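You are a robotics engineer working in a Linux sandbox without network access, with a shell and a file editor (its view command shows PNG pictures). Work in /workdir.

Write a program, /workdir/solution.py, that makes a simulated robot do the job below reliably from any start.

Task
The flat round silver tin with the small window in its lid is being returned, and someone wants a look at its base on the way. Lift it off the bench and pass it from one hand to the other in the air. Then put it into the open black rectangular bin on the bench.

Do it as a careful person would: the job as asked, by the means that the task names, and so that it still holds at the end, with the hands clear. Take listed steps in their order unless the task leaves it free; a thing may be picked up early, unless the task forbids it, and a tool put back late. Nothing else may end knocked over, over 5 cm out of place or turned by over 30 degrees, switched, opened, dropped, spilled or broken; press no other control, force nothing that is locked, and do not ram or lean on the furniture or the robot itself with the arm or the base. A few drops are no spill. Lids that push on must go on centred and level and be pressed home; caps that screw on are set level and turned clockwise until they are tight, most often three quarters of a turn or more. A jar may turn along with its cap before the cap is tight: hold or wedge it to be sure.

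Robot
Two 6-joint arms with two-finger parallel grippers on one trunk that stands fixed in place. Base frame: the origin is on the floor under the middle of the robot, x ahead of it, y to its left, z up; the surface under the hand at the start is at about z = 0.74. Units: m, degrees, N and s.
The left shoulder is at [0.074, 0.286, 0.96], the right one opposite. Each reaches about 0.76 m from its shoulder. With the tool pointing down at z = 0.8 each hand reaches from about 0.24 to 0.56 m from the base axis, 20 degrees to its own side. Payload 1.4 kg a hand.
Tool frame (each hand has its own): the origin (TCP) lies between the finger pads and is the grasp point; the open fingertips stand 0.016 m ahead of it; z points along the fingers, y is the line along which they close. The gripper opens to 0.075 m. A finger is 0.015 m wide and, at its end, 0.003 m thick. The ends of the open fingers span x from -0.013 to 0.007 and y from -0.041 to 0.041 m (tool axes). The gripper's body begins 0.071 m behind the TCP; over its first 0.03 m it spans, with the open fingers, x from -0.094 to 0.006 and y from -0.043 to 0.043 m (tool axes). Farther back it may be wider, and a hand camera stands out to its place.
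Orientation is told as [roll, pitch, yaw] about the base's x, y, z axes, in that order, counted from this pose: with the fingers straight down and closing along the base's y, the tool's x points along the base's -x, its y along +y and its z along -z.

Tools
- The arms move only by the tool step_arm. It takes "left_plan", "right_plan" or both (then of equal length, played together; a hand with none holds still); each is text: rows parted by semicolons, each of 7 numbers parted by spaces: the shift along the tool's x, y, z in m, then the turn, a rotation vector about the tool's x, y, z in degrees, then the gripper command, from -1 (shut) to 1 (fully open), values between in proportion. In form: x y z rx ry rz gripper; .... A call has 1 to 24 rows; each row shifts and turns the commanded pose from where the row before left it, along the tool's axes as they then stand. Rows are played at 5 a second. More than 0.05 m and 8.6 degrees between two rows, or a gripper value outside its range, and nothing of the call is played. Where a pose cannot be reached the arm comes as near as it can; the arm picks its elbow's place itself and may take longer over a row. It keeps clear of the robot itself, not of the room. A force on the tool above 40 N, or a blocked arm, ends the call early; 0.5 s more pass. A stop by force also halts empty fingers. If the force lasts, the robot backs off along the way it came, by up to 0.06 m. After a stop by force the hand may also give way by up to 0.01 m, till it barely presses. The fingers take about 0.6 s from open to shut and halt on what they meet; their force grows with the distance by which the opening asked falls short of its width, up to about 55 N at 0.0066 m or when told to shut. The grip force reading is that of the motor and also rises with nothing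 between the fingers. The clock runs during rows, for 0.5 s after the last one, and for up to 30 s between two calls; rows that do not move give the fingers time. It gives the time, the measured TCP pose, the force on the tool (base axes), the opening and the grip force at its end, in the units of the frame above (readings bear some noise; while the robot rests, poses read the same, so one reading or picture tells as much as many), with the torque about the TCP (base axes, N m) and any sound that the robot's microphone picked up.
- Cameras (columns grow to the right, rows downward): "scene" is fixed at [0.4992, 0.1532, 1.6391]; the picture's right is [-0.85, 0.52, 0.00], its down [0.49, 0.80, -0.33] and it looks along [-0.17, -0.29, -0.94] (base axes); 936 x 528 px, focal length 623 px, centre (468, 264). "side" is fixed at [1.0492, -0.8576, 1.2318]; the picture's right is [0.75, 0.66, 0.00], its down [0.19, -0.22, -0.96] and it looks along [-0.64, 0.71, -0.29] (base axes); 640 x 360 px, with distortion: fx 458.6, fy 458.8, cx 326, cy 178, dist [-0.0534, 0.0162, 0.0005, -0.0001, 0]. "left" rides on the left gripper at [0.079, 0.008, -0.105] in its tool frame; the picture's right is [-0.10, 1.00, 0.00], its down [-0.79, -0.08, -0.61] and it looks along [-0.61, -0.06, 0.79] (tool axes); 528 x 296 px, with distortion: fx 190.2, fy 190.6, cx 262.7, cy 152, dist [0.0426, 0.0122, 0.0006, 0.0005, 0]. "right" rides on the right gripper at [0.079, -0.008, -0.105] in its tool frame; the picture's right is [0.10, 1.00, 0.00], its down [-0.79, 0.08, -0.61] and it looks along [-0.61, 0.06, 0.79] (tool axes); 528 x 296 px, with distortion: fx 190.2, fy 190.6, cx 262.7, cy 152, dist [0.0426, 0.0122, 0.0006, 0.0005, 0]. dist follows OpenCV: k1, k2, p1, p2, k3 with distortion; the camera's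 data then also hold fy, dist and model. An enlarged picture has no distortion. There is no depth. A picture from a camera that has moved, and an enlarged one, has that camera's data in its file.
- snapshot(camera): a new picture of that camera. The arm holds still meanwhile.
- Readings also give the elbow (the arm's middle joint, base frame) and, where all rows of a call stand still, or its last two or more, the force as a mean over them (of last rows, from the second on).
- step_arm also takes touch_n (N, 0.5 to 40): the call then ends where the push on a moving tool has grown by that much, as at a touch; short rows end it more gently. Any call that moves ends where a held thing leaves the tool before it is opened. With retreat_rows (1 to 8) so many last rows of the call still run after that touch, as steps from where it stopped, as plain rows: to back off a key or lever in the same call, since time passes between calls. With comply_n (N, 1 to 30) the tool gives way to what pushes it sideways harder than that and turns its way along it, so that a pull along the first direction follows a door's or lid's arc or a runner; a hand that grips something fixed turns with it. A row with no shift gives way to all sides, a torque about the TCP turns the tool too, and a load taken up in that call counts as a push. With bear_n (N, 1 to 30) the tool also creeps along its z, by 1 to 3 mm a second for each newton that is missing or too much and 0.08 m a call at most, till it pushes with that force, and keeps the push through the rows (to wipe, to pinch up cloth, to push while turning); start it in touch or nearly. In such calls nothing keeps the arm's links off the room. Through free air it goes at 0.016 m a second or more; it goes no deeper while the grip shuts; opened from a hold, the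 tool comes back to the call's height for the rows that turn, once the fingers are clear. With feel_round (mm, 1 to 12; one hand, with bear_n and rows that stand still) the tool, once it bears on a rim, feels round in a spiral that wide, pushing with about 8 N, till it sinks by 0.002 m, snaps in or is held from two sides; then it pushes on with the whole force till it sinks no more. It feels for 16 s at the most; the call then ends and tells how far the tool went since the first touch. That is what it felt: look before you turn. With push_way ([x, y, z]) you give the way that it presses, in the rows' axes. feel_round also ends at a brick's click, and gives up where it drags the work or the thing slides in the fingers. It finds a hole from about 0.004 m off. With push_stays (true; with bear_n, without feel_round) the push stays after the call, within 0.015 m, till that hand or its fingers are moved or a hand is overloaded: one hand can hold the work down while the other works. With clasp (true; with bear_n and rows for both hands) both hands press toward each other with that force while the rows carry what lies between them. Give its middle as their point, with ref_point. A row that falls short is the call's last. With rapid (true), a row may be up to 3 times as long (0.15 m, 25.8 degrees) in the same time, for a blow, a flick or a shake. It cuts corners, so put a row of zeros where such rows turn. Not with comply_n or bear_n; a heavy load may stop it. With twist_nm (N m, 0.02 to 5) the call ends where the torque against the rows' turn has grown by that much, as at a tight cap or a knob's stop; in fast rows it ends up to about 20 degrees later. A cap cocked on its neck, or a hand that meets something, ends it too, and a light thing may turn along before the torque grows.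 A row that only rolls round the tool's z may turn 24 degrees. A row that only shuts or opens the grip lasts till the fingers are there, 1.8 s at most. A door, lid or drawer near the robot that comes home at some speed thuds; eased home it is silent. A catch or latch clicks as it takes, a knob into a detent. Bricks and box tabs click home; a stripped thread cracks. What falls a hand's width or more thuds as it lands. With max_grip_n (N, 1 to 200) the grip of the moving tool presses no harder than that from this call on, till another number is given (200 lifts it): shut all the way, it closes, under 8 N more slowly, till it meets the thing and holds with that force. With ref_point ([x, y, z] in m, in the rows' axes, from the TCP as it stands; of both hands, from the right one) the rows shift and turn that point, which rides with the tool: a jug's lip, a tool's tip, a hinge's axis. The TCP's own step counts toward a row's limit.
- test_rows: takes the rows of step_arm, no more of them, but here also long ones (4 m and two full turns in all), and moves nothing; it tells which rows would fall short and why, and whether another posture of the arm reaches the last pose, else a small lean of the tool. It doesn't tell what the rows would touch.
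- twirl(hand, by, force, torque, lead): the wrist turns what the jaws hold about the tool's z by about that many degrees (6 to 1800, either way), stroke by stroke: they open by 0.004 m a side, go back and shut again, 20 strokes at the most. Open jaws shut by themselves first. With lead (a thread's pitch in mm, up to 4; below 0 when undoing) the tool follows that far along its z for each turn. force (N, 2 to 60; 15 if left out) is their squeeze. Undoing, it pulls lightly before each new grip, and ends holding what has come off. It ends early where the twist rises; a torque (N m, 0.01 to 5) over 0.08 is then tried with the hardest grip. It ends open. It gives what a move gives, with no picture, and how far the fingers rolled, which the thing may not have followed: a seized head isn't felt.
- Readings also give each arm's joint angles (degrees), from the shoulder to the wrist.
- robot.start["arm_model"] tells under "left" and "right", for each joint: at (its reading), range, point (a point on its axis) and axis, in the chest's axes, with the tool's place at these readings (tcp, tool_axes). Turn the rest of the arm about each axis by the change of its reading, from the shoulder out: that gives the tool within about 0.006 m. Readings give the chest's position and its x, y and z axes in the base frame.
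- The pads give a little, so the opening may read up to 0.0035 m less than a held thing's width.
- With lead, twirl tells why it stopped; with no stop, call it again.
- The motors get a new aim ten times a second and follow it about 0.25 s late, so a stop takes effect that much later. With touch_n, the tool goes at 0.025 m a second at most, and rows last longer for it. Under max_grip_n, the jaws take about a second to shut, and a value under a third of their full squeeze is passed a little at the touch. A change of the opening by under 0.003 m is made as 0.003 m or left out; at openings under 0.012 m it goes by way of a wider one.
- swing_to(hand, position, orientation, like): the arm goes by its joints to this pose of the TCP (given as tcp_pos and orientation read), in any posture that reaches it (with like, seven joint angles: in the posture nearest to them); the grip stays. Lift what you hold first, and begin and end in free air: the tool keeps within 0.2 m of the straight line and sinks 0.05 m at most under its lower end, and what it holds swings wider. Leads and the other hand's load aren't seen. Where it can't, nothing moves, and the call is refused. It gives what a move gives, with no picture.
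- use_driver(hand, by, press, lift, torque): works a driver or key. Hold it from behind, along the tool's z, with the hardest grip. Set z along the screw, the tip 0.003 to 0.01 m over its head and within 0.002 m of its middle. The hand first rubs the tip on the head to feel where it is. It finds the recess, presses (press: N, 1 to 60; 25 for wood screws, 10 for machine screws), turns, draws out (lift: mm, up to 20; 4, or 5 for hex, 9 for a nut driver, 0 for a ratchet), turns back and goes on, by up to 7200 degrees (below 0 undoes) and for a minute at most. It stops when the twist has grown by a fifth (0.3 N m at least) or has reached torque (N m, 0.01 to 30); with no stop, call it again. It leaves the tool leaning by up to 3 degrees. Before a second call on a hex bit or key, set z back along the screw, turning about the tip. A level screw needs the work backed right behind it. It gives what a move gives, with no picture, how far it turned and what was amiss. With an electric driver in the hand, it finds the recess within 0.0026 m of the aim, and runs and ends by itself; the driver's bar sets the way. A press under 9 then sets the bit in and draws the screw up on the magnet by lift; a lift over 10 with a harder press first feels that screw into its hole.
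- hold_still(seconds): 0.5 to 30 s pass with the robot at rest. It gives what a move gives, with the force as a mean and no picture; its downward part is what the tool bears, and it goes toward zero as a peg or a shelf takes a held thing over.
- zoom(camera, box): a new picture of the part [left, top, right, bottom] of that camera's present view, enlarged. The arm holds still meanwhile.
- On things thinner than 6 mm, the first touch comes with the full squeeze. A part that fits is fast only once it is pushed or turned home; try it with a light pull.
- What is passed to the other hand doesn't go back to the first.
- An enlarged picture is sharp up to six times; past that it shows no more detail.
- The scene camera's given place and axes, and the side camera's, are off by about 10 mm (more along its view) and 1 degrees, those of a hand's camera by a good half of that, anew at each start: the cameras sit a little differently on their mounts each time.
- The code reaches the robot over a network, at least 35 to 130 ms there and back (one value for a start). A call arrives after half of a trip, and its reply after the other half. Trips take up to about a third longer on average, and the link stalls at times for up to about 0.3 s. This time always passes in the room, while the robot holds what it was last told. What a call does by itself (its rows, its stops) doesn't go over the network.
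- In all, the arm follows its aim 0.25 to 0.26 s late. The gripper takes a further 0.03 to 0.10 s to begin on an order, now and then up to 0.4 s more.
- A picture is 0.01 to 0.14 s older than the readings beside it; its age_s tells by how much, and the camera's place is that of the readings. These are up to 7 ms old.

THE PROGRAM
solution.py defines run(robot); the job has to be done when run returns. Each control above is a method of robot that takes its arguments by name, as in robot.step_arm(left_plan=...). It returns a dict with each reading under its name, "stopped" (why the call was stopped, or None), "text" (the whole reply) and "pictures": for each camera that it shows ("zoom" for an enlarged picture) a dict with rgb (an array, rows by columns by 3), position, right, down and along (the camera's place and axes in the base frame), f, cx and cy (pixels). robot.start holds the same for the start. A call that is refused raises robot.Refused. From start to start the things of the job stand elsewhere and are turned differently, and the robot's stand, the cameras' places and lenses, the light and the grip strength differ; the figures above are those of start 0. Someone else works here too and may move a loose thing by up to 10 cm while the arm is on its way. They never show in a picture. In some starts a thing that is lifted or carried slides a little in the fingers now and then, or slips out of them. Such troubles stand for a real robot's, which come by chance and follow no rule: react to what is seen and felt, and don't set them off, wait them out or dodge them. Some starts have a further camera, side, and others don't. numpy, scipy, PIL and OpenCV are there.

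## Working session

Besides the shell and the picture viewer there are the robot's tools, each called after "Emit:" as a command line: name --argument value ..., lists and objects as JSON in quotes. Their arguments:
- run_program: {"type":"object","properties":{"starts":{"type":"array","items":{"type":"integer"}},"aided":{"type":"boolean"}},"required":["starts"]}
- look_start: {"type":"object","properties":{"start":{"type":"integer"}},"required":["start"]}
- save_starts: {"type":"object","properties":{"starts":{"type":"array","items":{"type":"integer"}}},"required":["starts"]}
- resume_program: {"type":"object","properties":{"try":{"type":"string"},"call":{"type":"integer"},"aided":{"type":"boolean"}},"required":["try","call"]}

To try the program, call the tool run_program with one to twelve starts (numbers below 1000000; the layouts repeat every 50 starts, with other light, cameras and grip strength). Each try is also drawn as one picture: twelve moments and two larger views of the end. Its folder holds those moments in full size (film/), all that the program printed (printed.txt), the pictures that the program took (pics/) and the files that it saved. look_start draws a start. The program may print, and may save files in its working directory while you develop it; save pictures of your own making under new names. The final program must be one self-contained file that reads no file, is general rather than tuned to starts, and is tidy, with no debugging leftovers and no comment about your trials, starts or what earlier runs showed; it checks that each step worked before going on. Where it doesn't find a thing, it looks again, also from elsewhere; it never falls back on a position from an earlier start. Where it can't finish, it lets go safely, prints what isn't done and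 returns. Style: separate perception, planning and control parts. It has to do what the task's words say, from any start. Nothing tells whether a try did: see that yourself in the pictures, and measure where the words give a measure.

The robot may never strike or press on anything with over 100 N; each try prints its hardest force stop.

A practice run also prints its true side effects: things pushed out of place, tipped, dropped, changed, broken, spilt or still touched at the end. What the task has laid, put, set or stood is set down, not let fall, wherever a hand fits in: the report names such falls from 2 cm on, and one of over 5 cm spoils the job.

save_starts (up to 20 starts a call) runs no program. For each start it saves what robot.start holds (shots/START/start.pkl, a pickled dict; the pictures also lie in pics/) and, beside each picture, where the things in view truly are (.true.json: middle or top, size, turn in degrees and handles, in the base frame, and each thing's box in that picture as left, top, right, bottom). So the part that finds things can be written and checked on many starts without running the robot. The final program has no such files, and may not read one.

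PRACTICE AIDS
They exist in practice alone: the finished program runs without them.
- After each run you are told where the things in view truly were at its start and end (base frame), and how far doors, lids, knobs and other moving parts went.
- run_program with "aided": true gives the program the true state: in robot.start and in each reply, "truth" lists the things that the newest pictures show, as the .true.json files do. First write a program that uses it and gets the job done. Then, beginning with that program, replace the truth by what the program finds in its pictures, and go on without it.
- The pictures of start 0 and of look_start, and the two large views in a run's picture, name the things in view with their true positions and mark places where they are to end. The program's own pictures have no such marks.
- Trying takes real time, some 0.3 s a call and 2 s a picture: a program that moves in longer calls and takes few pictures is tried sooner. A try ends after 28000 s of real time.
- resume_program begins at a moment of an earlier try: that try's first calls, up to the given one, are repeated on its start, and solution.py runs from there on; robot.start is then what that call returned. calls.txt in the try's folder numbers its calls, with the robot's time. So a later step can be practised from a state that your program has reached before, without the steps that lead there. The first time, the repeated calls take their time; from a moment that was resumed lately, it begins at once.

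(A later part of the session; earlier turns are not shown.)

View /workdir/viz/m.png

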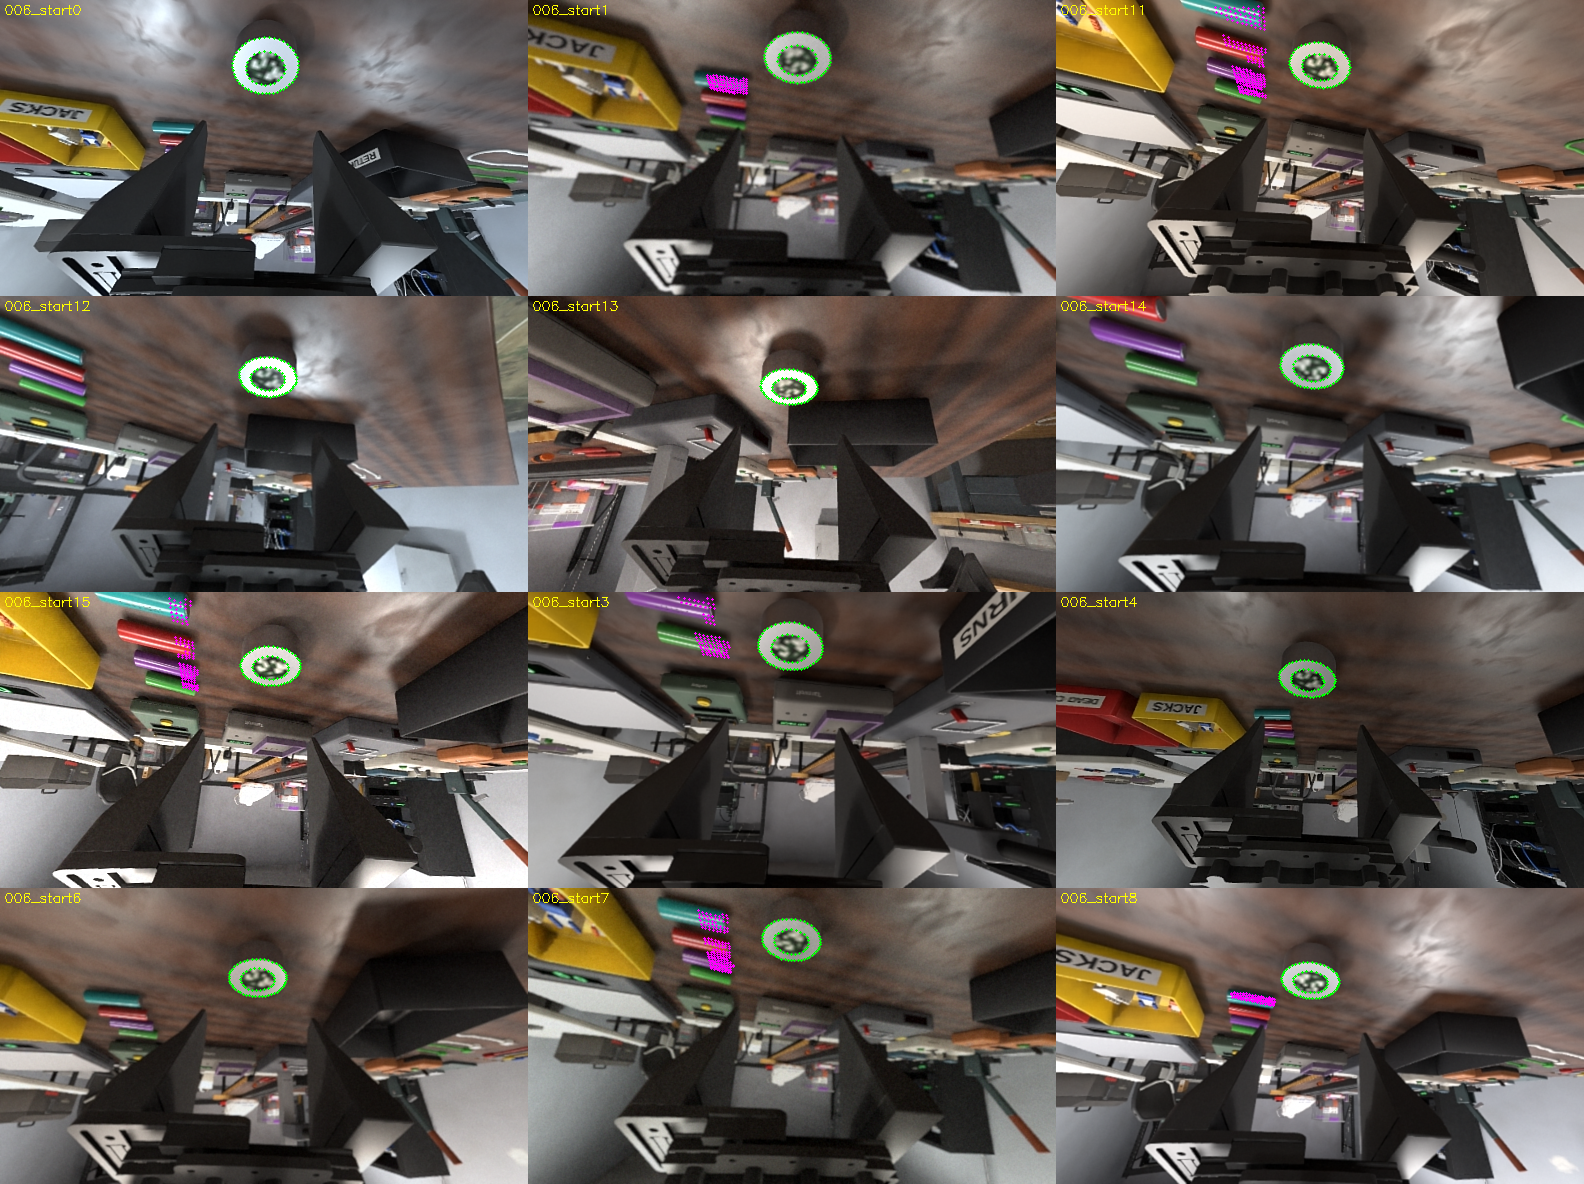

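Emit:
run_program --starts '[0,1,3,7,13,39]' --aided true

```text
start 0: the program ran to its end; ended at 73 s after 55 calls; force stops 0; side effects: none; picture: runs/007_start0/film.png
truly, at the start (base frame, m): desiccant tin middle [0.361, -0.252, 0.752], turned -98.0 degrees; returns bin middle [0.542, 0.061, 0.775], turned -11.0 degrees; lithium cell middle [0.518, -0.37, 0.749], turned -83.0 degrees; lithium cell middle [0.562, -0.37, 0.749], turned -88.0 degrees; keystone jack middle [0.516, -0.47, 0.755], turned -98.0 degrees; lithium cell middle [0.606, -0.37, 0.749], turned -93.0 degrees; keystone jack middle [0.517, -0.501, 0.755], turned -107.0 degrees; keystone jack middle [0.568, -0.472, 0.755], turned -108.0 degrees; lithium cell middle [0.65, -0.37, 0.749], turned -98.0 degrees; white test lead middle [0.501, 0.324, 0.743]; keystone jack middle [0.566, -0.505, 0.755], turned -97.0 degrees; keystone jack middle [0.521, -0.537, 0.755], turned -114.0 degrees; jacks bin middle [0.565, -0.51, 0.762], turned -90.0 degrees
truly, at the end (base frame, m): desiccant tin middle [0.517, 0.031, 0.756], turned -37.0 degrees; returns bin middle [0.542, 0.061, 0.775], turned -11.0 degrees; white test lead middle [0.501, 0.324, 0.743]; lithium cell middle [0.518, -0.37, 0.749], turned -83.0 degrees; white lead second plug middle [0.482, 0.473, 0.746], turned 0.0 degrees; keystone jack middle [0.516, -0.47, 0.755], turned -98.0 degrees; white lead first plug middle [0.522, 0.448, 0.746], turned 0.0 degrees; lithium cell middle [0.562, -0.37, 0.749], turned -88.0 degrees; green test lead middle [0.571, 0.324, 0.743]; keystone jack middle [0.517, -0.501, 0.755], turned -107.0 degrees; green lead second plug middle [0.552, 0.473, 0.746], turned 0.0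 degrees; keystone jack middle [0.568, -0.472, 0.755], turned -108.0 degrees; keystone jack middle [0.521, -0.537, 0.755], turned -114.0 degrees; lithium cell middle [0.606, -0.37, 0.749], turned -93.0 degrees; keystone jack middle [0.566, -0.505, 0.755], turned -97.0 degrees; jacks bin middle [0.565, -0.51, 0.762], turned -90.0 degrees
truly, parts that move: insert press power switch turns from -24 (shut) to 24 (open) degrees: -24 at the start, -24 to -24 on the way, -24 at the end; insert press handle slides from 0 (shut) to 62 (open) mm: -0 at the start, -0 to -0 on the way, -0 at the end; cable tester test button slides from 0 (shut) to 3 (open) mm: -0 at the start, -0 to -0 on the way, -0 at the end; cable tester power switch turns from -24 (shut) to 24 (open) degrees: -24 at the start, -24 to -24 on the way, -24 at the end
Done: the tin was passed from hand to hand and lies in the bin.

start 1: the program ran to its end; ended at 70 s after 57 calls; force stops 0; side effects: none; picture: runs/007_start1/film.png
truly, at the start (base frame, m): desiccant tin middle [0.488, -0.237, 0.752], turned 61.0 degrees; returns bin middle [0.435, 0.135, 0.775], turned 115.0 degrees; keystone jack middle [0.567, -0.451, 0.755], turned -107.0 degrees; keystone jack middle [0.571, -0.487, 0.755], turned -114.0 degrees; keystone jack middle [0.566, -0.42, 0.755], turned -98.0 degrees; lithium cell middle [0.568, -0.32, 0.749], turned -83.0 degrees; keystone jack middle [0.616, -0.455, 0.755], turned -97.0 degrees; jacks bin middle [0.615, -0.46, 0.762], turned -90.0 degrees; keystone jack middle [0.62, -0.491, 0.755], turned -65.0 degrees
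truly, at the end (base frame, m): desiccant tin middle [0.415, 0.094, 0.756], turned 129.0 degrees; returns bin middle [0.435, 0.135, 0.775], turned 115.0 degrees; white test lead middle [0.551, 0.374, 0.743]; lithium cell middle [0.568, -0.32, 0.749], turned -83.0 degrees; keystone jack middle [0.566, -0.42, 0.755], turned -98.0 degrees; keystone jack middle [0.567, -0.451, 0.755], turned -107.0 degrees; lithium cell middle [0.612, -0.32, 0.749], turned -88.0 degrees; keystone jack middle [0.571, -0.487, 0.755], turned -114.0 degrees; keystone jack middle [0.618, -0.422, 0.755], turned -108.0 degrees; green test lead middle [0.621, 0.374, 0.743]; keystone jack middle [0.616, -0.455, 0.755], turned -97.0 degrees; jacks bin middle [0.615, -0.46, 0.762], turned -90.0 degrees; lithium cell middle [0.656, -0.32, 0.749], turned -93.0 degrees; keystone jack middle [0.62, -0.491, 0.755], turned -65.0 degrees; green lead first plug middle [0.642, 0.498, 0.746], turned 0.0 degrees; lithium cell middle [0.7, -0.32, 0.749], turned -98.0 degrees
truly, parts that move: insert press power switch turns from -24 (shut) to 24 (open) degrees: -24 at the start, -24 to -24 on the way, -24 at the end; cell tester test button slides from 0 (shut) to 3 (open) mm: -0 at the start, -0 to -0 on the way, -0 at the end; insert press handle slides from 0 (shut) to 62 (open) mm: -0 at the start, -0 to -0 on the way, -0 at the end
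Setback: the tin is not yet seen in the bin.
Done: the tin was passed from hand to hand and lies in the bin.

start 3: the program ran to its end; ended at 87 s after 69 calls; force stops 0; side effects: none; picture: runs/007_start3/film.png
truly, at the start (base frame, m): desiccant tin middle [0.678, -0.264, 0.752], turned -30.0 degrees; returns bin middle [0.571, -0.037, 0.775], turned 13.0 degrees; lithium cell middle [0.568, -0.37, 0.749], turned -83.0 degrees; lithium cell middle [0.612, -0.37, 0.749], turned -88.0 degrees; keystone jack middle [0.566, -0.47, 0.755], turned -98.0 degrees; keystone jack middle [0.567, -0.501, 0.755], turned -107.0 degrees; lithium cell middle [0.656, -0.37, 0.749], turned -93.0 degrees
truly, at the end (base frame, m): desiccant tin middle [0.565, -0.085, 0.756], turned 59.0 degrees; returns bin middle [0.571, -0.037, 0.775], turned 13.0 degrees; white test lead middle [0.551, 0.324, 0.743]; lithium cell middle [0.568, -0.37, 0.749], turned -83.0 degrees; white lead second plug middle [0.532, 0.473, 0.746], turned 0.0 degrees; white lead first plug middle [0.572, 0.448, 0.746], turned 0.0 degrees; keystone jack middle [0.566, -0.47, 0.755], turned -98.0 degrees; lithium cell middle [0.612, -0.37, 0.749], turned -88.0 degrees; keystone jack middle [0.567, -0.501, 0.755], turned -107.0 degrees; green test lead middle [0.621, 0.324, 0.743]; green lead second plug middle [0.602, 0.473, 0.746], turned 0.0 degrees; keystone jack middle [0.571, -0.537, 0.755], turned -114.0 degrees; keystone jack middle [0.618, -0.472, 0.755], turned -108.0 degrees; lithium cell middle [0.656, -0.37, 0.749], turned -93.0 degrees; keystone jack middle [0.616, -0.505, 0.755], turned -97.0 degrees; green lead first plug middle [0.642, 0.448, 0.746],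 turned 0.0 degrees
truly, parts that move: cell tester test button slides from 0 (shut) to 3 (open) mm: -0 at the start, -0 to -0 on the way, -0 at the end; insert press power switch turns from -24 (shut) to 24 (open) degrees: -24 at the start, -24 to -24 on the way, -24 at the end; insert press handle slides from 0 (shut) to 62 (open) mm: -0 at the start, -0 to -0 on the way, -0 at the end
Setback: the right hand can't get to where it is needed.
Done: the tin was passed from hand to hand and lies in the bin.

start 7: the program ran to its end; ended at 92 s after 73 calls; force stops 0; side effects: none; picture: runs/007_start7/film.png
truly, at the start (base frame, m): desiccant tin middle [0.551, -0.213, 0.752], turned 6.0 degrees; returns bin middle [0.479, 0.161, 0.775], turned -96.0 degrees; keystone jack middle [0.567, -0.451, 0.755], turned -107.0 degrees; keystone jack middle [0.571, -0.487, 0.755], turned -114.0 degrees; keystone jack middle [0.566, -0.42, 0.755], turned -98.0 degrees; lithium cell middle [0.568, -0.32, 0.749], turned -83.0 degrees; keystone jack middle [0.616, -0.455, 0.755], turned -97.0 degrees; jacks bin middle [0.615, -0.46, 0.762], turned -90.0 degrees; keystone jack middle [0.62, -0.491, 0.755], turned -65.0 degrees; keystone jack middle [0.618, -0.422, 0.755], turned -108.0 degrees
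truly, at the end (base frame, m): desiccant tin middle [0.523, 0.125, 0.756], turned 153.0 degrees; returns bin middle [0.479, 0.161, 0.775], turned -96.0 degrees; white test lead middle [0.551, 0.374, 0.743]; lithium cell middle [0.568, -0.32, 0.749], turned -83.0 degrees; keystone jack middle [0.566, -0.42, 0.755], turned -98.0 degrees; keystone jack middle [0.567, -0.451, 0.755], turned -107.0 degrees; keystone jack middle [0.571, -0.487, 0.755], turned -114.0 degrees; lithium cell middle [0.612, -0.32, 0.749], turned -88.0 degrees; white lead first plug middle [0.572, 0.498, 0.746], turned 0.0 degrees; green test lead middle [0.621, 0.374, 0.743]; keystone jack middle [0.618, -0.422, 0.755], turned -108.0 degrees; keystone jack middle [0.616, -0.455, 0.755], turned -97.0 degrees; jacks bin middle [0.615, -0.46, 0.762], turned -90.0 degrees; keystone jack middle [0.62, -0.491, 0.755], turned -65.0 degrees; lithium cell middle [0.656, -0.32, 0.749], turned -93.0 degrees; green lead second plug middle [0.602, 0.523, 0.746], turned 0.0 degrees
truly, parts that move: cell tester test button slides from 0 (shut) to 3 (open) mm: -0 at the start, -0 to -0 on the way, -0 at the end; insert press power switch turns from -24 (shut) to 24 (open) degrees: -24 at the start, -24 to -24 on the way, -24 at the end; insert press handle slides from 0 (shut) to 62 (open) mm: -0 at the start, -0 to -0 on the way, -0 at the end
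Setback: the tin slipped out of the right hand.
Done: the tin was passed from hand to hand and lies in the bin.

start 13: the program ran to its end; ended at 80 s after 60 calls; force stops 0; side effects: none; picture: runs/007_start13/film.png
truly, at the start (base frame, m): desiccant tin middle [0.593, -0.063, 0.752], turned 125.0 degrees; returns bin middle [0.536, 0.09, 0.775], turned -103.0 degrees; lithium cell middle [0.568, -0.37, 0.749], turned -83.0 degrees
truly, at the end (base frame, m): desiccant tin middle [0.58, 0.062, 0.756], turned -121.0 degrees; returns bin middle [0.536, 0.09, 0.775], turned -103.0 degrees; white test lead middle [0.551, 0.324, 0.743]; lithium cell middle [0.568, -0.37, 0.749], turned -83.0 degrees; keystone jack middle [0.566, -0.47, 0.755], turned -98.0 degrees; white lead first plug middle [0.572, 0.448, 0.746], turned 0.0 degrees; lithium cell middle [0.612, -0.37, 0.749], turned -88.0 degrees; keystone jack middle [0.567, -0.501, 0.755], turned -107.0 degrees; green test lead middle [0.621, 0.324, 0.743]; green lead second plug middle [0.602, 0.473, 0.746], turned 0.0 degrees; keystone jack middle [0.571, -0.537, 0.755], turned -114.0 degrees; keystone jack middle [0.618, -0.472, 0.755], turned -108.0 degrees; lithium cell middle [0.656, -0.37, 0.749], turned -93.0 degrees; keystone jack middle [0.616, -0.505, 0.755], turned -97.0 degrees; jacks bin middle [0.615, -0.51, 0.762], turned -90.0 degrees; green lead first plug middle [0.642, 0.448, 0.746], turned 0.0 degrees
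truly, parts that move: insert press power switch turns from -24 (shut) to 24 (open) degrees: -24 at the start, -24 to -24 on the way, -24 at the end; insert press handle slides from 0 (shut) to 62 (open) mm: -0 at the start, -0 to -0 on the way, -0 at the end; cell tester test button slides from 0 (shut) to 3 (open) mm: -0 at the start, -0 to -0 on the way, -0 at the end
Done: the tin was passed from hand to hand and lies in the bin.

start 39: the program ran to its end; ended at 76 s after 42 calls; force stops 0; side effects: none; picture: runs/007_start39/film.png
truly, at the start (base frame, m): desiccant tin middle [0.709, -0.017, 0.752], turned -93.0 degrees; returns bin middle [0.586, 0.139, 0.775], turned 176.0 degrees; lithium cell middle [0.618, -0.27, 0.749], turned -83.0 degrees
truly, at the end (base frame, m): desiccant tin middle [0.709, -0.017, 0.752], turned -93.0 degrees; returns bin middle [0.586, 0.139, 0.775], turned 176.0 degrees; keystone jack middle [0.616, -0.37, 0.755], turned -98.0 degrees; keystone jack middle [0.617, -0.401, 0.755], turned -107.0 degrees; lithium cell middle [0.618, -0.27, 0.749], turned -83.0 degrees; white test lead middle [0.601, 0.424, 0.743]; keystone jack middle [0.621, -0.438, 0.755], turned -114.0 degrees; lithium cell middle [0.662, -0.27, 0.749], turned -88.0 degrees; keystone jack middle [0.668, -0.372, 0.755], turned -108.0 degrees; keystone jack middle [0.666, -0.405, 0.755], turned -97.0 degrees; jacks bin middle [0.665, -0.41, 0.762], turned -90.0 degrees; keystone jack middle [0.67, -0.441, 0.755], turned -65.0 degrees; white lead second plug middle [0.582, 0.573, 0.746], turned 0.0 degrees; green test lead middle [0.671, 0.424, 0.743]; white lead first plug middle [0.622, 0.548, 0.746], turned 0.0 degrees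; lithium cell middle [0.706, -0.27, 0.749], turned -93.0 degrees
truly, parts that move: insert press power switch turns from -24 (shut) to 24 (open) degrees: -24 at the start, -24 to -24 on the way, -24 at the end; insert press handle slides from 0 (shut) to 62 (open) mm: -0 at the start, -0 to -0 on the way, -0 at the end; cell tester test button slides from 0 (shut) to 3 (open) mm: -0 at the start, -0 to -0 on the way, -0 at the end
Setback: the tin is not where it was seen.
Setback: the tin is not where it was seen.
Setback: the tin is not where it was seen.
Setback: the tin is not where it was seen.
Setback: the tin is not where it was seen.
Setback: the tin is not where it was seen.
Setback: the tin is not where it was seen.
Setback: the tin is not where it was seen.
Setback: the tin is not where it was seen.
Setback: the tin is not where it was seen.
Not done: lifting the tin, showing its base, passing it to the other hand, putting it in the bin
```

```bash
cd /workdir && cut -c1-260 runs/007_start7/dev.txt
```

```text
  1 t  2.3 step r rows 5  at [ 331.9 -331.3  978.7] F [2.8, -2.4, 1.2] w 75.0/75.0 q [ -6  -4 108  62  89  -7] 
  2 t  4.3 step l rows 7  at [328.4 329.  979.2] F [4.0, 1.4, 1.3] w 75.0/75.0 q [ -6  -4 108  62  89  -6] 
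  3 snapshot {'camera': 'scene'} tin [0.551, -0.213, 0.752] yaw 6.0 tilt 0 bin [0.479, 0.161, 0.775] yaw -96.0 tilt 0
## survey bin=([465.8 145.8 740. ] z[ 0.   0.  57.3] yaw 85) tin=[ 541.4 -221.4  752.5] lid_up=True
  4 t  7.2 step r rows 6  at [ 491.8 -230.   886.3] F [-3.1, -1.3, 0.6] w 75.0/75.0 q [  9  18 110  17  90   0] 
  5 snapshot {'camera': 'right'} tin [0.551, -0.213, 0.752] yaw 6.0 tilt 0 bin [0.479, 0.161, 0.775] yaw -96.0 tilt 0
## size up hand=([ 491.7 -229.6  886.3] z[ 37.5   5.7 -42.9] yaw -170) skew [ 0.7 -5.9 -0.6] tin=([ 552.3 -215.9  740.2] z[-0.   0.  57.3] yaw 0) bin=([476.7 151.3 727.7] z[ 0.   0.  57.3] yaw 85) clutter=157 pick=Pick(heading=np.float64(9.696370595430011), ti
  6 t  8.4 step r rows 1  at [ 500.  -226.1  864.2] F [-7.6, -1.8, -0.3] w 75.0/75.0 q [  9  26 101  24  90   0] 
  7 t  9.8 step r rows 4  at [ 520.7 -219.9  784.6] F [0.4, -1.1, 2.5] w 75.0/75.0 q [ 10  39 102  10  89   0] 
  8 t 10.6 step r rows 1  at [ 517.4 -221.3  777.3] F [0.8, 0.5, 2.6] w 75.0/75.0 q [  9  39 102  10  89   0] 
  9 snapshot {'camera': 'right'} tin [0.551, -0.213, 0.752] yaw 6.0 tilt 0 bin [0.479, 0.161, 0.775] yaw -96.0 tilt 0
## line up hand=([ 517.  -221.2  777.4] z[ 32.    5.4 -47.2] yaw -171) skew [ 0.8 -5.7 -0.6] tin=[ 552.6 -215.7  741.3]
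 10 t 11.7 hold r rows 1 {'seconds': 0.5} at [ 517.3 -221.2  777.4] F [0.4, 0.2, 1.9] w 75.0/75.0 q [  9  39 102  10  89   0] 
 11 snapshot {'camera': 'right'} tin [0.551, -0.213, 0.752] yaw 6.0 tilt 0 bin [0.479, 0.161, 0.775] yaw -96.0 tilt 0
## line up hand=([ 516.9 -221.1  777.4] z[ 32.    5.4 -47.2] yaw -171) skew [ 0.8 -5.7 -0.6] tin=[ 552.7 -215.6  741.2]
 12 t 13.4 step r rows 5  at [ 542.8 -217.3  746.1] F [-5.3, -0.7, 1.3] w 75.0/75.0 q [ 9 48 94 10 89  0] 
 13 t 14.2 step r rows 1  at [ 549.8 -214.9  749.3] F [-1.4, 0.7, 0.7] w 75.0/75.0 q [ 9 48 93  9 89  0] 
 14 t 15.3 step r rows 1 {'max_grip_n': 35} at [ 550.6 -215.   750. ] F [-3.2, 0.2, 0.7] w 75.0/64.7 q [ 9 48 93  9 89  0] 
 15 t 16.4 hold r rows 1 {'seconds': 0.5} at [ 550.6 -215.   750. ] F [-1.3, 0.0, -0.1] w 75.0/64.7 q [ 9 48 93  9 89  0] 
 16 t 19.4 step r rows 6  at [ 548.4 -216.6  876.2] F [-1.1, 0.1, 0.2] w 75.0/10.4 q [ 9 36 83 32 89  0] {'stopped': 'stopped in row 6 (right hand): the held thing left the tool; the commanded pose is now the measured one', 'stopped in row 6 (right hand)': 'th
## SETBACK why=the tin slipped out of the right hand
 17 t 21.3 step r rows 7  at [ 333.9 -330.4  980.5] F [1.6, 1.4, -0.6] w 75.0/75.0 q [ -6   1 102  67  88  -6] 
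 18 snapshot {'camera': 'scene'} tin [0.549, -0.213, 0.752] yaw 3.0 tilt 0 bin [0.479, 0.161, 0.775] yaw -96.0 tilt 0
## survey bin=([465.9 145.9 740. ] z[ 0.   0.  57.3] yaw 85) tin=[ 539.4 -221.1  752.5] lid_up=True
 19 t 24.4 step r rows 6  at [ 484.2 -228.4  884.5] F [-3.0, -1.9, 0.6] w 75.0/75.0 q [  9  22 103  26  88   0] 
 20 snapshot {'camera': 'right'} tin [0.549, -0.213, 0.752] yaw 3.0 tilt 0 bin [0.479, 0.161, 0.775] yaw -96.0 tilt 0
## size up hand=([ 484.1 -228.1  884.4] z[ 32.1   6.2 -47.1] yaw -171) skew [ 0.7 -5.8 -0.6] tin=([ 549.2 -215.5  742.2] z[-0.  -0.  57.3] yaw 0) bin=([475.6 151.5 729.7] z[ 0.   0.  57.3] yaw 85) clutter=135 pick=Pick(heading=np.float64(9.796169114277703), ti
 21 t 25.6 step r rows 1  at [ 494.3 -226.7  865.1] F [-3.1, -1.3, 1.3] w 75.0/75.0 q [  9  26 102  24  89   0] 
 22 t 27.2 step r rows 4  at [ 519.  -219.8  783.9] F [-2.5, -1.3, 2.4] w 75.0/75.0 q [ 10  38 103   9  89   0] 
 23 t 27.9 step r rows 1  at [ 516.8 -221.2  780.6] F [0.5, 0.3, 2.2] w 75.0/75.0 q [ 10  38 103   8  89   0] 
 24 t 28.7 step r rows 1  at [ 514.1 -221.6  778.3] F [-2.0, 0.3, 1.2] w 75.0/75.0 q [ 10  39 104   9  89   0] 
 25 snapshot {'camera': 'right'} tin [0.549, -0.213, 0.752] yaw 3.0 tilt 0 bin [0.479, 0.161, 0.775] yaw -96.0 tilt 0
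## line up hand=([ 513.9 -221.6  778.4] z[ 32.2   5.3 -47.1] yaw -170) skew [ 0.8 -5.6 -0.6] tin=[ 550.8 -215.4  741.1]
 26 t 29.9 hold r rows 1 {'seconds': 0.5} at [ 514.1 -221.6  778.3] F [-2.1, -0.2, 0.7] w 75.0/75.0 q [ 10  39 104   9  89   0] 
 27 snapshot {'camera': 'right'} tin [0.549, -0.213, 0.752] yaw 3.0 tilt 0 bin [0.479, 0.161, 0.775] yaw -96.0 tilt 0
## line up hand=([ 513.9 -221.6  778.3] z[ 32.2   5.3 -47.1] yaw -170) skew [ 0.9 -5.6 -0.7] tin=[ 550.6 -215.4  741.1]
 28 t 31.5 step r rows 5  at [ 541.5 -216.7  747.9] F [-7.9, 0.2, 3.1] w 75.0/75.0 q [10 48 95  9 89  0] 
 29 t 32.4 step r rows 1  at [ 547.1 -214.1  750.2] F [-2.3, -0.3, 1.8] w 75.0/75.0 q [10 48 94  9 89  0] 
 30 t 33.6 step r rows 1 {'max_grip_n': 35} at [ 547.3 -214.7  750. ] F [-0.9, -0.6, 1.7] w 75.0/64.7 q [10 48 94  9 89  0] 
 31 t 34.9 hold r rows 1 {'seconds': 0.5} at [ 547.3 -214.7  750. ] F [-0.3, -0.2, 1.4] w 75.0/64.7 q [10 48 94  9 89  0] 
 32 t 36.6 step r rows 6  at [ 543.4 -215.8  875.7] F [0.0, 0.4, -3.6] w 75.0/64.7 q [10 36 83 33 89  0] 
 33 snapshot {'camera': 'right'} tin [0.545, -0.213, 0.877] yaw 3.0 tilt 2 bin [0.479, 0.161, 0.775] yaw -96.0 tilt 0
## held fit=([ 546.6 -215.2  867. ] z[ 2.2  0.3 57.3] yaw 10) sight 0.75 fit 0.92 held=([1.9 0.  9.2] z[-33.4   0.  -46.5] yaw -180) was=([ 2.6 -0.   9.3] z[-32.9   0.  -46.9] yaw -180)
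 34 t 40.5 step r rows 16  at [ 495.4 -181.6  970.6] F [3.2, 0.2, -0.4] w 75.0/64.7 q [  24   15  148  -64  100 -101] 
 35 t 43.1 hold r rows 1 {'seconds': 2.0} at [ 495.1 -181.6  970.5] F [2.3, 0.7, -2.9] w 75.0/64.7 q [  24   15  148  -64  100 -101] 
 36 t 44.1 hold r rows 1 {'seconds': 0.5} at [ 495.1 -181.6  970.4] F [2.4, 0.6, -2.5] w 75.0/64.7 q [  24   15  148  -64  100 -101] 
 37 t 47.4 step r rows 13  at [377.  -59.4 934.2] F [-1.1, -0.3, -4.4] w 75.0/64.7 q [ 26   8 116  23  52 -43] 
 38 snapshot {'camera': 'right'} tin [0.374, -0.046, 0.938] yaw 74.0 tilt 18 bin [0.479, 0.161, 0.775] yaw -96.0 tilt 0
## held fit=([378.5 -51.9 927.9] z[ -4.4 -19.   53.9] yaw 80) sight 0.75 fit 0.86 held=([ 1.2  0.  10.4] z[-33.1   0.  -46.8] yaw -180) was=([1.9 0.  9.2] z[-33.4   0.  -46.5] yaw -180)
 39 t 48.5 hold r rows 1 {'seconds': 0.5} at [376.9 -59.4 934.1] F [0.2, -0.4, -3.4] w 75.0/64.7 q [ 26   8 116  23  52 -43] 
## passing tin=([378.4 -51.7 927.2] z[ -4.4 -18.8  54. ] yaw 80)
 40 t 50.9 step l rows 9  at [ 352.9   33.3 1070.3] F [-3.5, 1.8, -3.5] w 75.0/64.7 q [25  9 88 53 54 36] 
 41 snapshot {'camera': 'left'} tin [0.374, -0.045, 0.939] yaw 74.0 tilt 18 bin [0.479, 0.161, 0.775] yaw -96.0 tilt 0
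## raised seen=([379.7 -53.4 946. ] z[-10.  -14.9  54.4] yaw 80) expected=([378.4 -51.7 927.2] z[ -4.4 -18.8  54. ] yaw 80) score=1.1047
 42 t 52.8 step l rows 4  at [371.4  25.4 965.2] F [1.2, 0.5, 0.6] w 75.0/64.7 q [ 18  17 124 -16  29  49] 
 43 t 53.6 step l rows 1  at [368.2  29.8 959.5] F [1.3, -0.4, 0.9] w 75.0/64.7 q [ 18  17 125 -16  28  49] 
 44 t 55.2 step l rows 5  at [366.9 -20.2 943.2] F [-5.2, 2.8, 2.3] w 75.0/64.7 q [ 25  23 123 -25  34  56] 
 45 t 56.0 step l rows 1  at [373.7 -26.3 943.9] F [-2.7, 2.1, -1.3] w 75.0/64.7 q [ 26  24 122 -26  35  56] 
 46 snapshot {'camera': 'left'} tin [0.374, -0.045, 0.939] yaw 74.0 tilt 18 bin [0.479, 0.161, 0.775] yaw -96.0 tilt 0
## raised seen=([367.6 -53.1 947.8] z[-10.4 -15.6  54.1] yaw 80) expected=([379.  -52.5 936.6] z[ -7.2 -16.9  54.3] yaw 80) score=1.0376
 47 t 57.2 step l rows 2  at [367.5 -38.1 947.9] F [5.9, -3.0, -3.5] w 75.0/64.7 q [ 28  24 122 -29  36  56] 
 48 t 58.0 step l rows 1  at [362.7 -37.  952.3] F [4.3, -0.5, -1.3] w 75.0/64.7 q [ 28  22 123 -29  36  56] 
 49 t 60.4 step l rows 1 {'max_grip_n': 35} at [361.8 -37.6 953.8] F [6.1, -2.5, 0.7] w 24.6/64.7 q [ 28  22 123 -30  36  56] 
 50 t 61.5 hold r rows 1 {'seconds': 0.5} at [377.  -58.7 935.2] F [0.2, -1.1, -3.1] w 24.4/64.7 q [ 26   7 116  23  52 -43] 
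 51 snapshot {'camera': 'left'} tin [0.373, -0.045, 0.939] yaw 74.0 tilt 18 bin [0.479, 0.161, 0.775] yaw -96.0 tilt 0
## held fit=([366.7 -52.4 949.7] z[-10.9 -15.3  54.1] yaw 80) sight 0.56 fit 0.70 held=([-3.3  0.  15.6] z[ -0.  -57.3   0. ] yaw -180) was=([-3.3  0.  17.1] z[  0.  -57.3   0. ] yaw 180)
 52 t 62.3 step r rows 1  at [378.8 -57.7 938.2] F [2.0, 0.7, -0.1] w 24.4/74.5 q [ 26   7 116  22  52 -42] 
 53 t 63.7 step r rows 4  at [ 369.4 -123.4  958.8] F [4.8, 1.0, 0.5] w 24.4/74.5 q [ 15   0 117  35  46 -54] 
 54 t 67.0 step r rows 12  at [ 327.5 -329.4  978.9] F [0.4, 1.0, -0.7] w 24.4/74.5 q [ -7   0 103  67  88  -7] 
 55 t 68.0 hold r rows 1 {'seconds': 0.5} at [ 327.5 -329.3  978.8] F [-0.4, 0.4, 0.0] w 24.4/74.5 q [ -7   0 103  67  88  -7] 
## placing room=0.0059 tool=([516.4 118.1 771.8] z[ 46.9   0.3 -32.9] yaw -90) held=([-3.3  0.  15.6] z[ -0.  -57.3   0. ] yaw -180)
 56 t 72.5 step l rows 13  at [433.4 116.4 917.3] F [3.3, -0.8, 0.0] w 24.4/74.5 q [ 30   1 142 -13 114 108] 
 57 snapshot {'camera': 'left'} tin [0.455, 0.127, 0.885] yaw 158.0 tilt 40 bin [0.479, 0.161, 0.775] yaw -96.0 tilt 0
## held fit=([448.5 119.2 905.3] z[33.8 -0.9 46.3] yaw 162) sight 0.59 fit 1.00 held=([-2.5  0.  19.7] z[ -0.  -57.3   0. ] yaw 180) was=([-3.3  0.  15.6] z[ -0.  -57.3   0. ] yaw -180)
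## spot bin hand=([432.6 116.5 916.9] z[ 43.9   1.  -36.8] yaw -90) skew [-3.8 -0.5  0.8] seen=([482.7 151.4 759.7] z[-3.8  1.  57.2] yaw 86) bin=([472.1 154.1 757.3] z[ 0.   0.  57.3] yaw 86)
## placing room=0.0063 tool=([511.1 122.6 804.8] z[ 43.9   0.4 -36.8] yaw -89) held=([-2.5  0.  19.7] z[ -0.  -57.3   0. ] yaw 180)
 58 t 75.2 step l rows 2  at [437.1 125.2 954.2] F [-4.0, 0.3, 0.0] w 24.4/74.5 q [ 28  -4 137  -2 113 109] 
 59 t 76.3 step l rows 2  at [460.6 122.4 920.7] F [-4.4, 0.8, 0.3] w 24.4/74.5 q [ 27   5 138 -14 111 108] 
 60 t 77.1 step l rows 1  at [463.6 120.4 916.3] F [1.3, -0.7, 0.1] w 24.4/74.5 q [ 27   7 138 -16 111 108] 
 61 t 77.9 step l rows 1  at [462.6 120.4 915.4] F [1.2, -0.4, -0.5] w 24.4/74.5 q [ 27   7 138 -16 111 108] 
 62 snapshot {'camera': 'left'} tin [0.483, 0.129, 0.884] yaw 158.0 tilt 40 bin [0.479, 0.161, 0.775] yaw -96.0 tilt 0
## held fit=([476.9 123.4 902.7] z[36.4  0.3 44.3] yaw 161) sight 0.59 fit 1.00 held=([-2.6  0.  19.9] z[ -0.  -57.3   0. ] yaw 180) was=([-2.5  0.  19.7] z[ -0.  -57.3   0. ] yaw 180)
## spot bin hand=([461.6 120.6 915.3] z[ 43.7   0.5 -37.1] yaw -90) skew [-4.7 -0.6  1. ] seen=([473.  155.5 756.2] z[-0.9  0.2 57.3] yaw 85) bin=([470.4 156.  756.1] z[ 0.   0.  57.3] yaw 85)
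 63 t 79.2 step l rows 2  at [471.5 124.2 886.2] F [-0.7, -1.3, 2.6] w 24.4/74.5 q [ 25  13 139 -24 110 106] 
 64 snapshot {'camera': 'left'} tin [0.492, 0.132, 0.855] yaw 157.0 tilt 40 bin [0.479, 0.161, 0.775] yaw -96.0 tilt 0
## held fit=([486.  127.1 873.1] z[37.1  0.  43.7] yaw 161) sight 0.59 fit 1.00 held=([-2.6  0.  19.9] z[  0.  -57.3   0. ] yaw 180) was=([-2.6  0.  19.9] z[ -0.  -57.3   0. ] yaw 180)
## spot bin hand=([470.9 124.4 885.9] z[ 43.8   0.  -37. ] yaw -90) skew [-4.6 -0.6  0.9] seen=([471.4 156.9 756.2] z[ 0.1 -0.1 57.3] yaw 86) bin=([471.7 156.7 756.1] z[ 0.   0.  57.3] yaw 86)
 65 t 81.1 step l rows 5  at [494.2 126.4 826. ] F [-3.5, 1.1, 1.7] w 24.4/74.5 q [ 23  29 136 -37 108 105] 
 66 t 81.8 step l rows 1  at [498.2 124.4 830.2] F [-1.2, 0.2, 2.3] w 24.4/74.5 q [ 23  29 136 -37 108 105] 
 67 t 83.6 step l rows 6  at [512.8 123.8 804.6] F [-1.7, -0.1, 3.5] w 24.4/74.5 q [ 23  37 132 -43 108 104] 
## down gap=[ 2.2 -1.1  1. ]
 68 t 84.6 step l rows 1  at [513.7 123.4 805.3] F [-2.8, 1.5, 2.7] w 54.6/74.5 q [ 23  37 132 -42 108 104] 
 69 t 86.5 step l rows 7  at [494.1 125.8 846.7] F [4.5, -1.5, -4.1] w 54.6/74.5 q [ 23  25 137 -36 108 105] 
 70 t 88.3 step l rows 6  at [435.1 125.1 953.3] F [1.6, 0.8, -3.9] w 54.6/74.5 q [ 28  -5 138  -4 112 108] 
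 71 snapshot {'camera': 'left'} tin [0.523, 0.125, 0.756] yaw 153.0 tilt 0 bin [0.479, 0.161, 0.775] yaw -96.0 tilt 0
## spot bin hand=([434.6 125.3 953.1] z[ 44.1   0.2 -36.6] yaw -90) skew [-3.3 -0.4  0.7] seen=([469.2 154.4 757.6] z[ 1.3 -0.3 57.3] yaw 86) bin=([473.6 153.4 758.3] z[ 0.   0.  57.3] yaw 86)
 72 snapshot {'camera': 'left'} tin [0.523, 0.125, 0.756] yaw 153.0 tilt 0 bin [0.479, 0.161, 0.775] yaw -96.0 tilt 0
## check tin=([518.4 117.7 776.5] z[-1.1  0.8 57.3] yaw 0)
 73 t 92.3 step l rows 14  at [330.8 329.  981.9] F [-0.6, -0.9, -1.4] w 75.0/74.5 q [ -8  -4 107  62  84  -7] 
```

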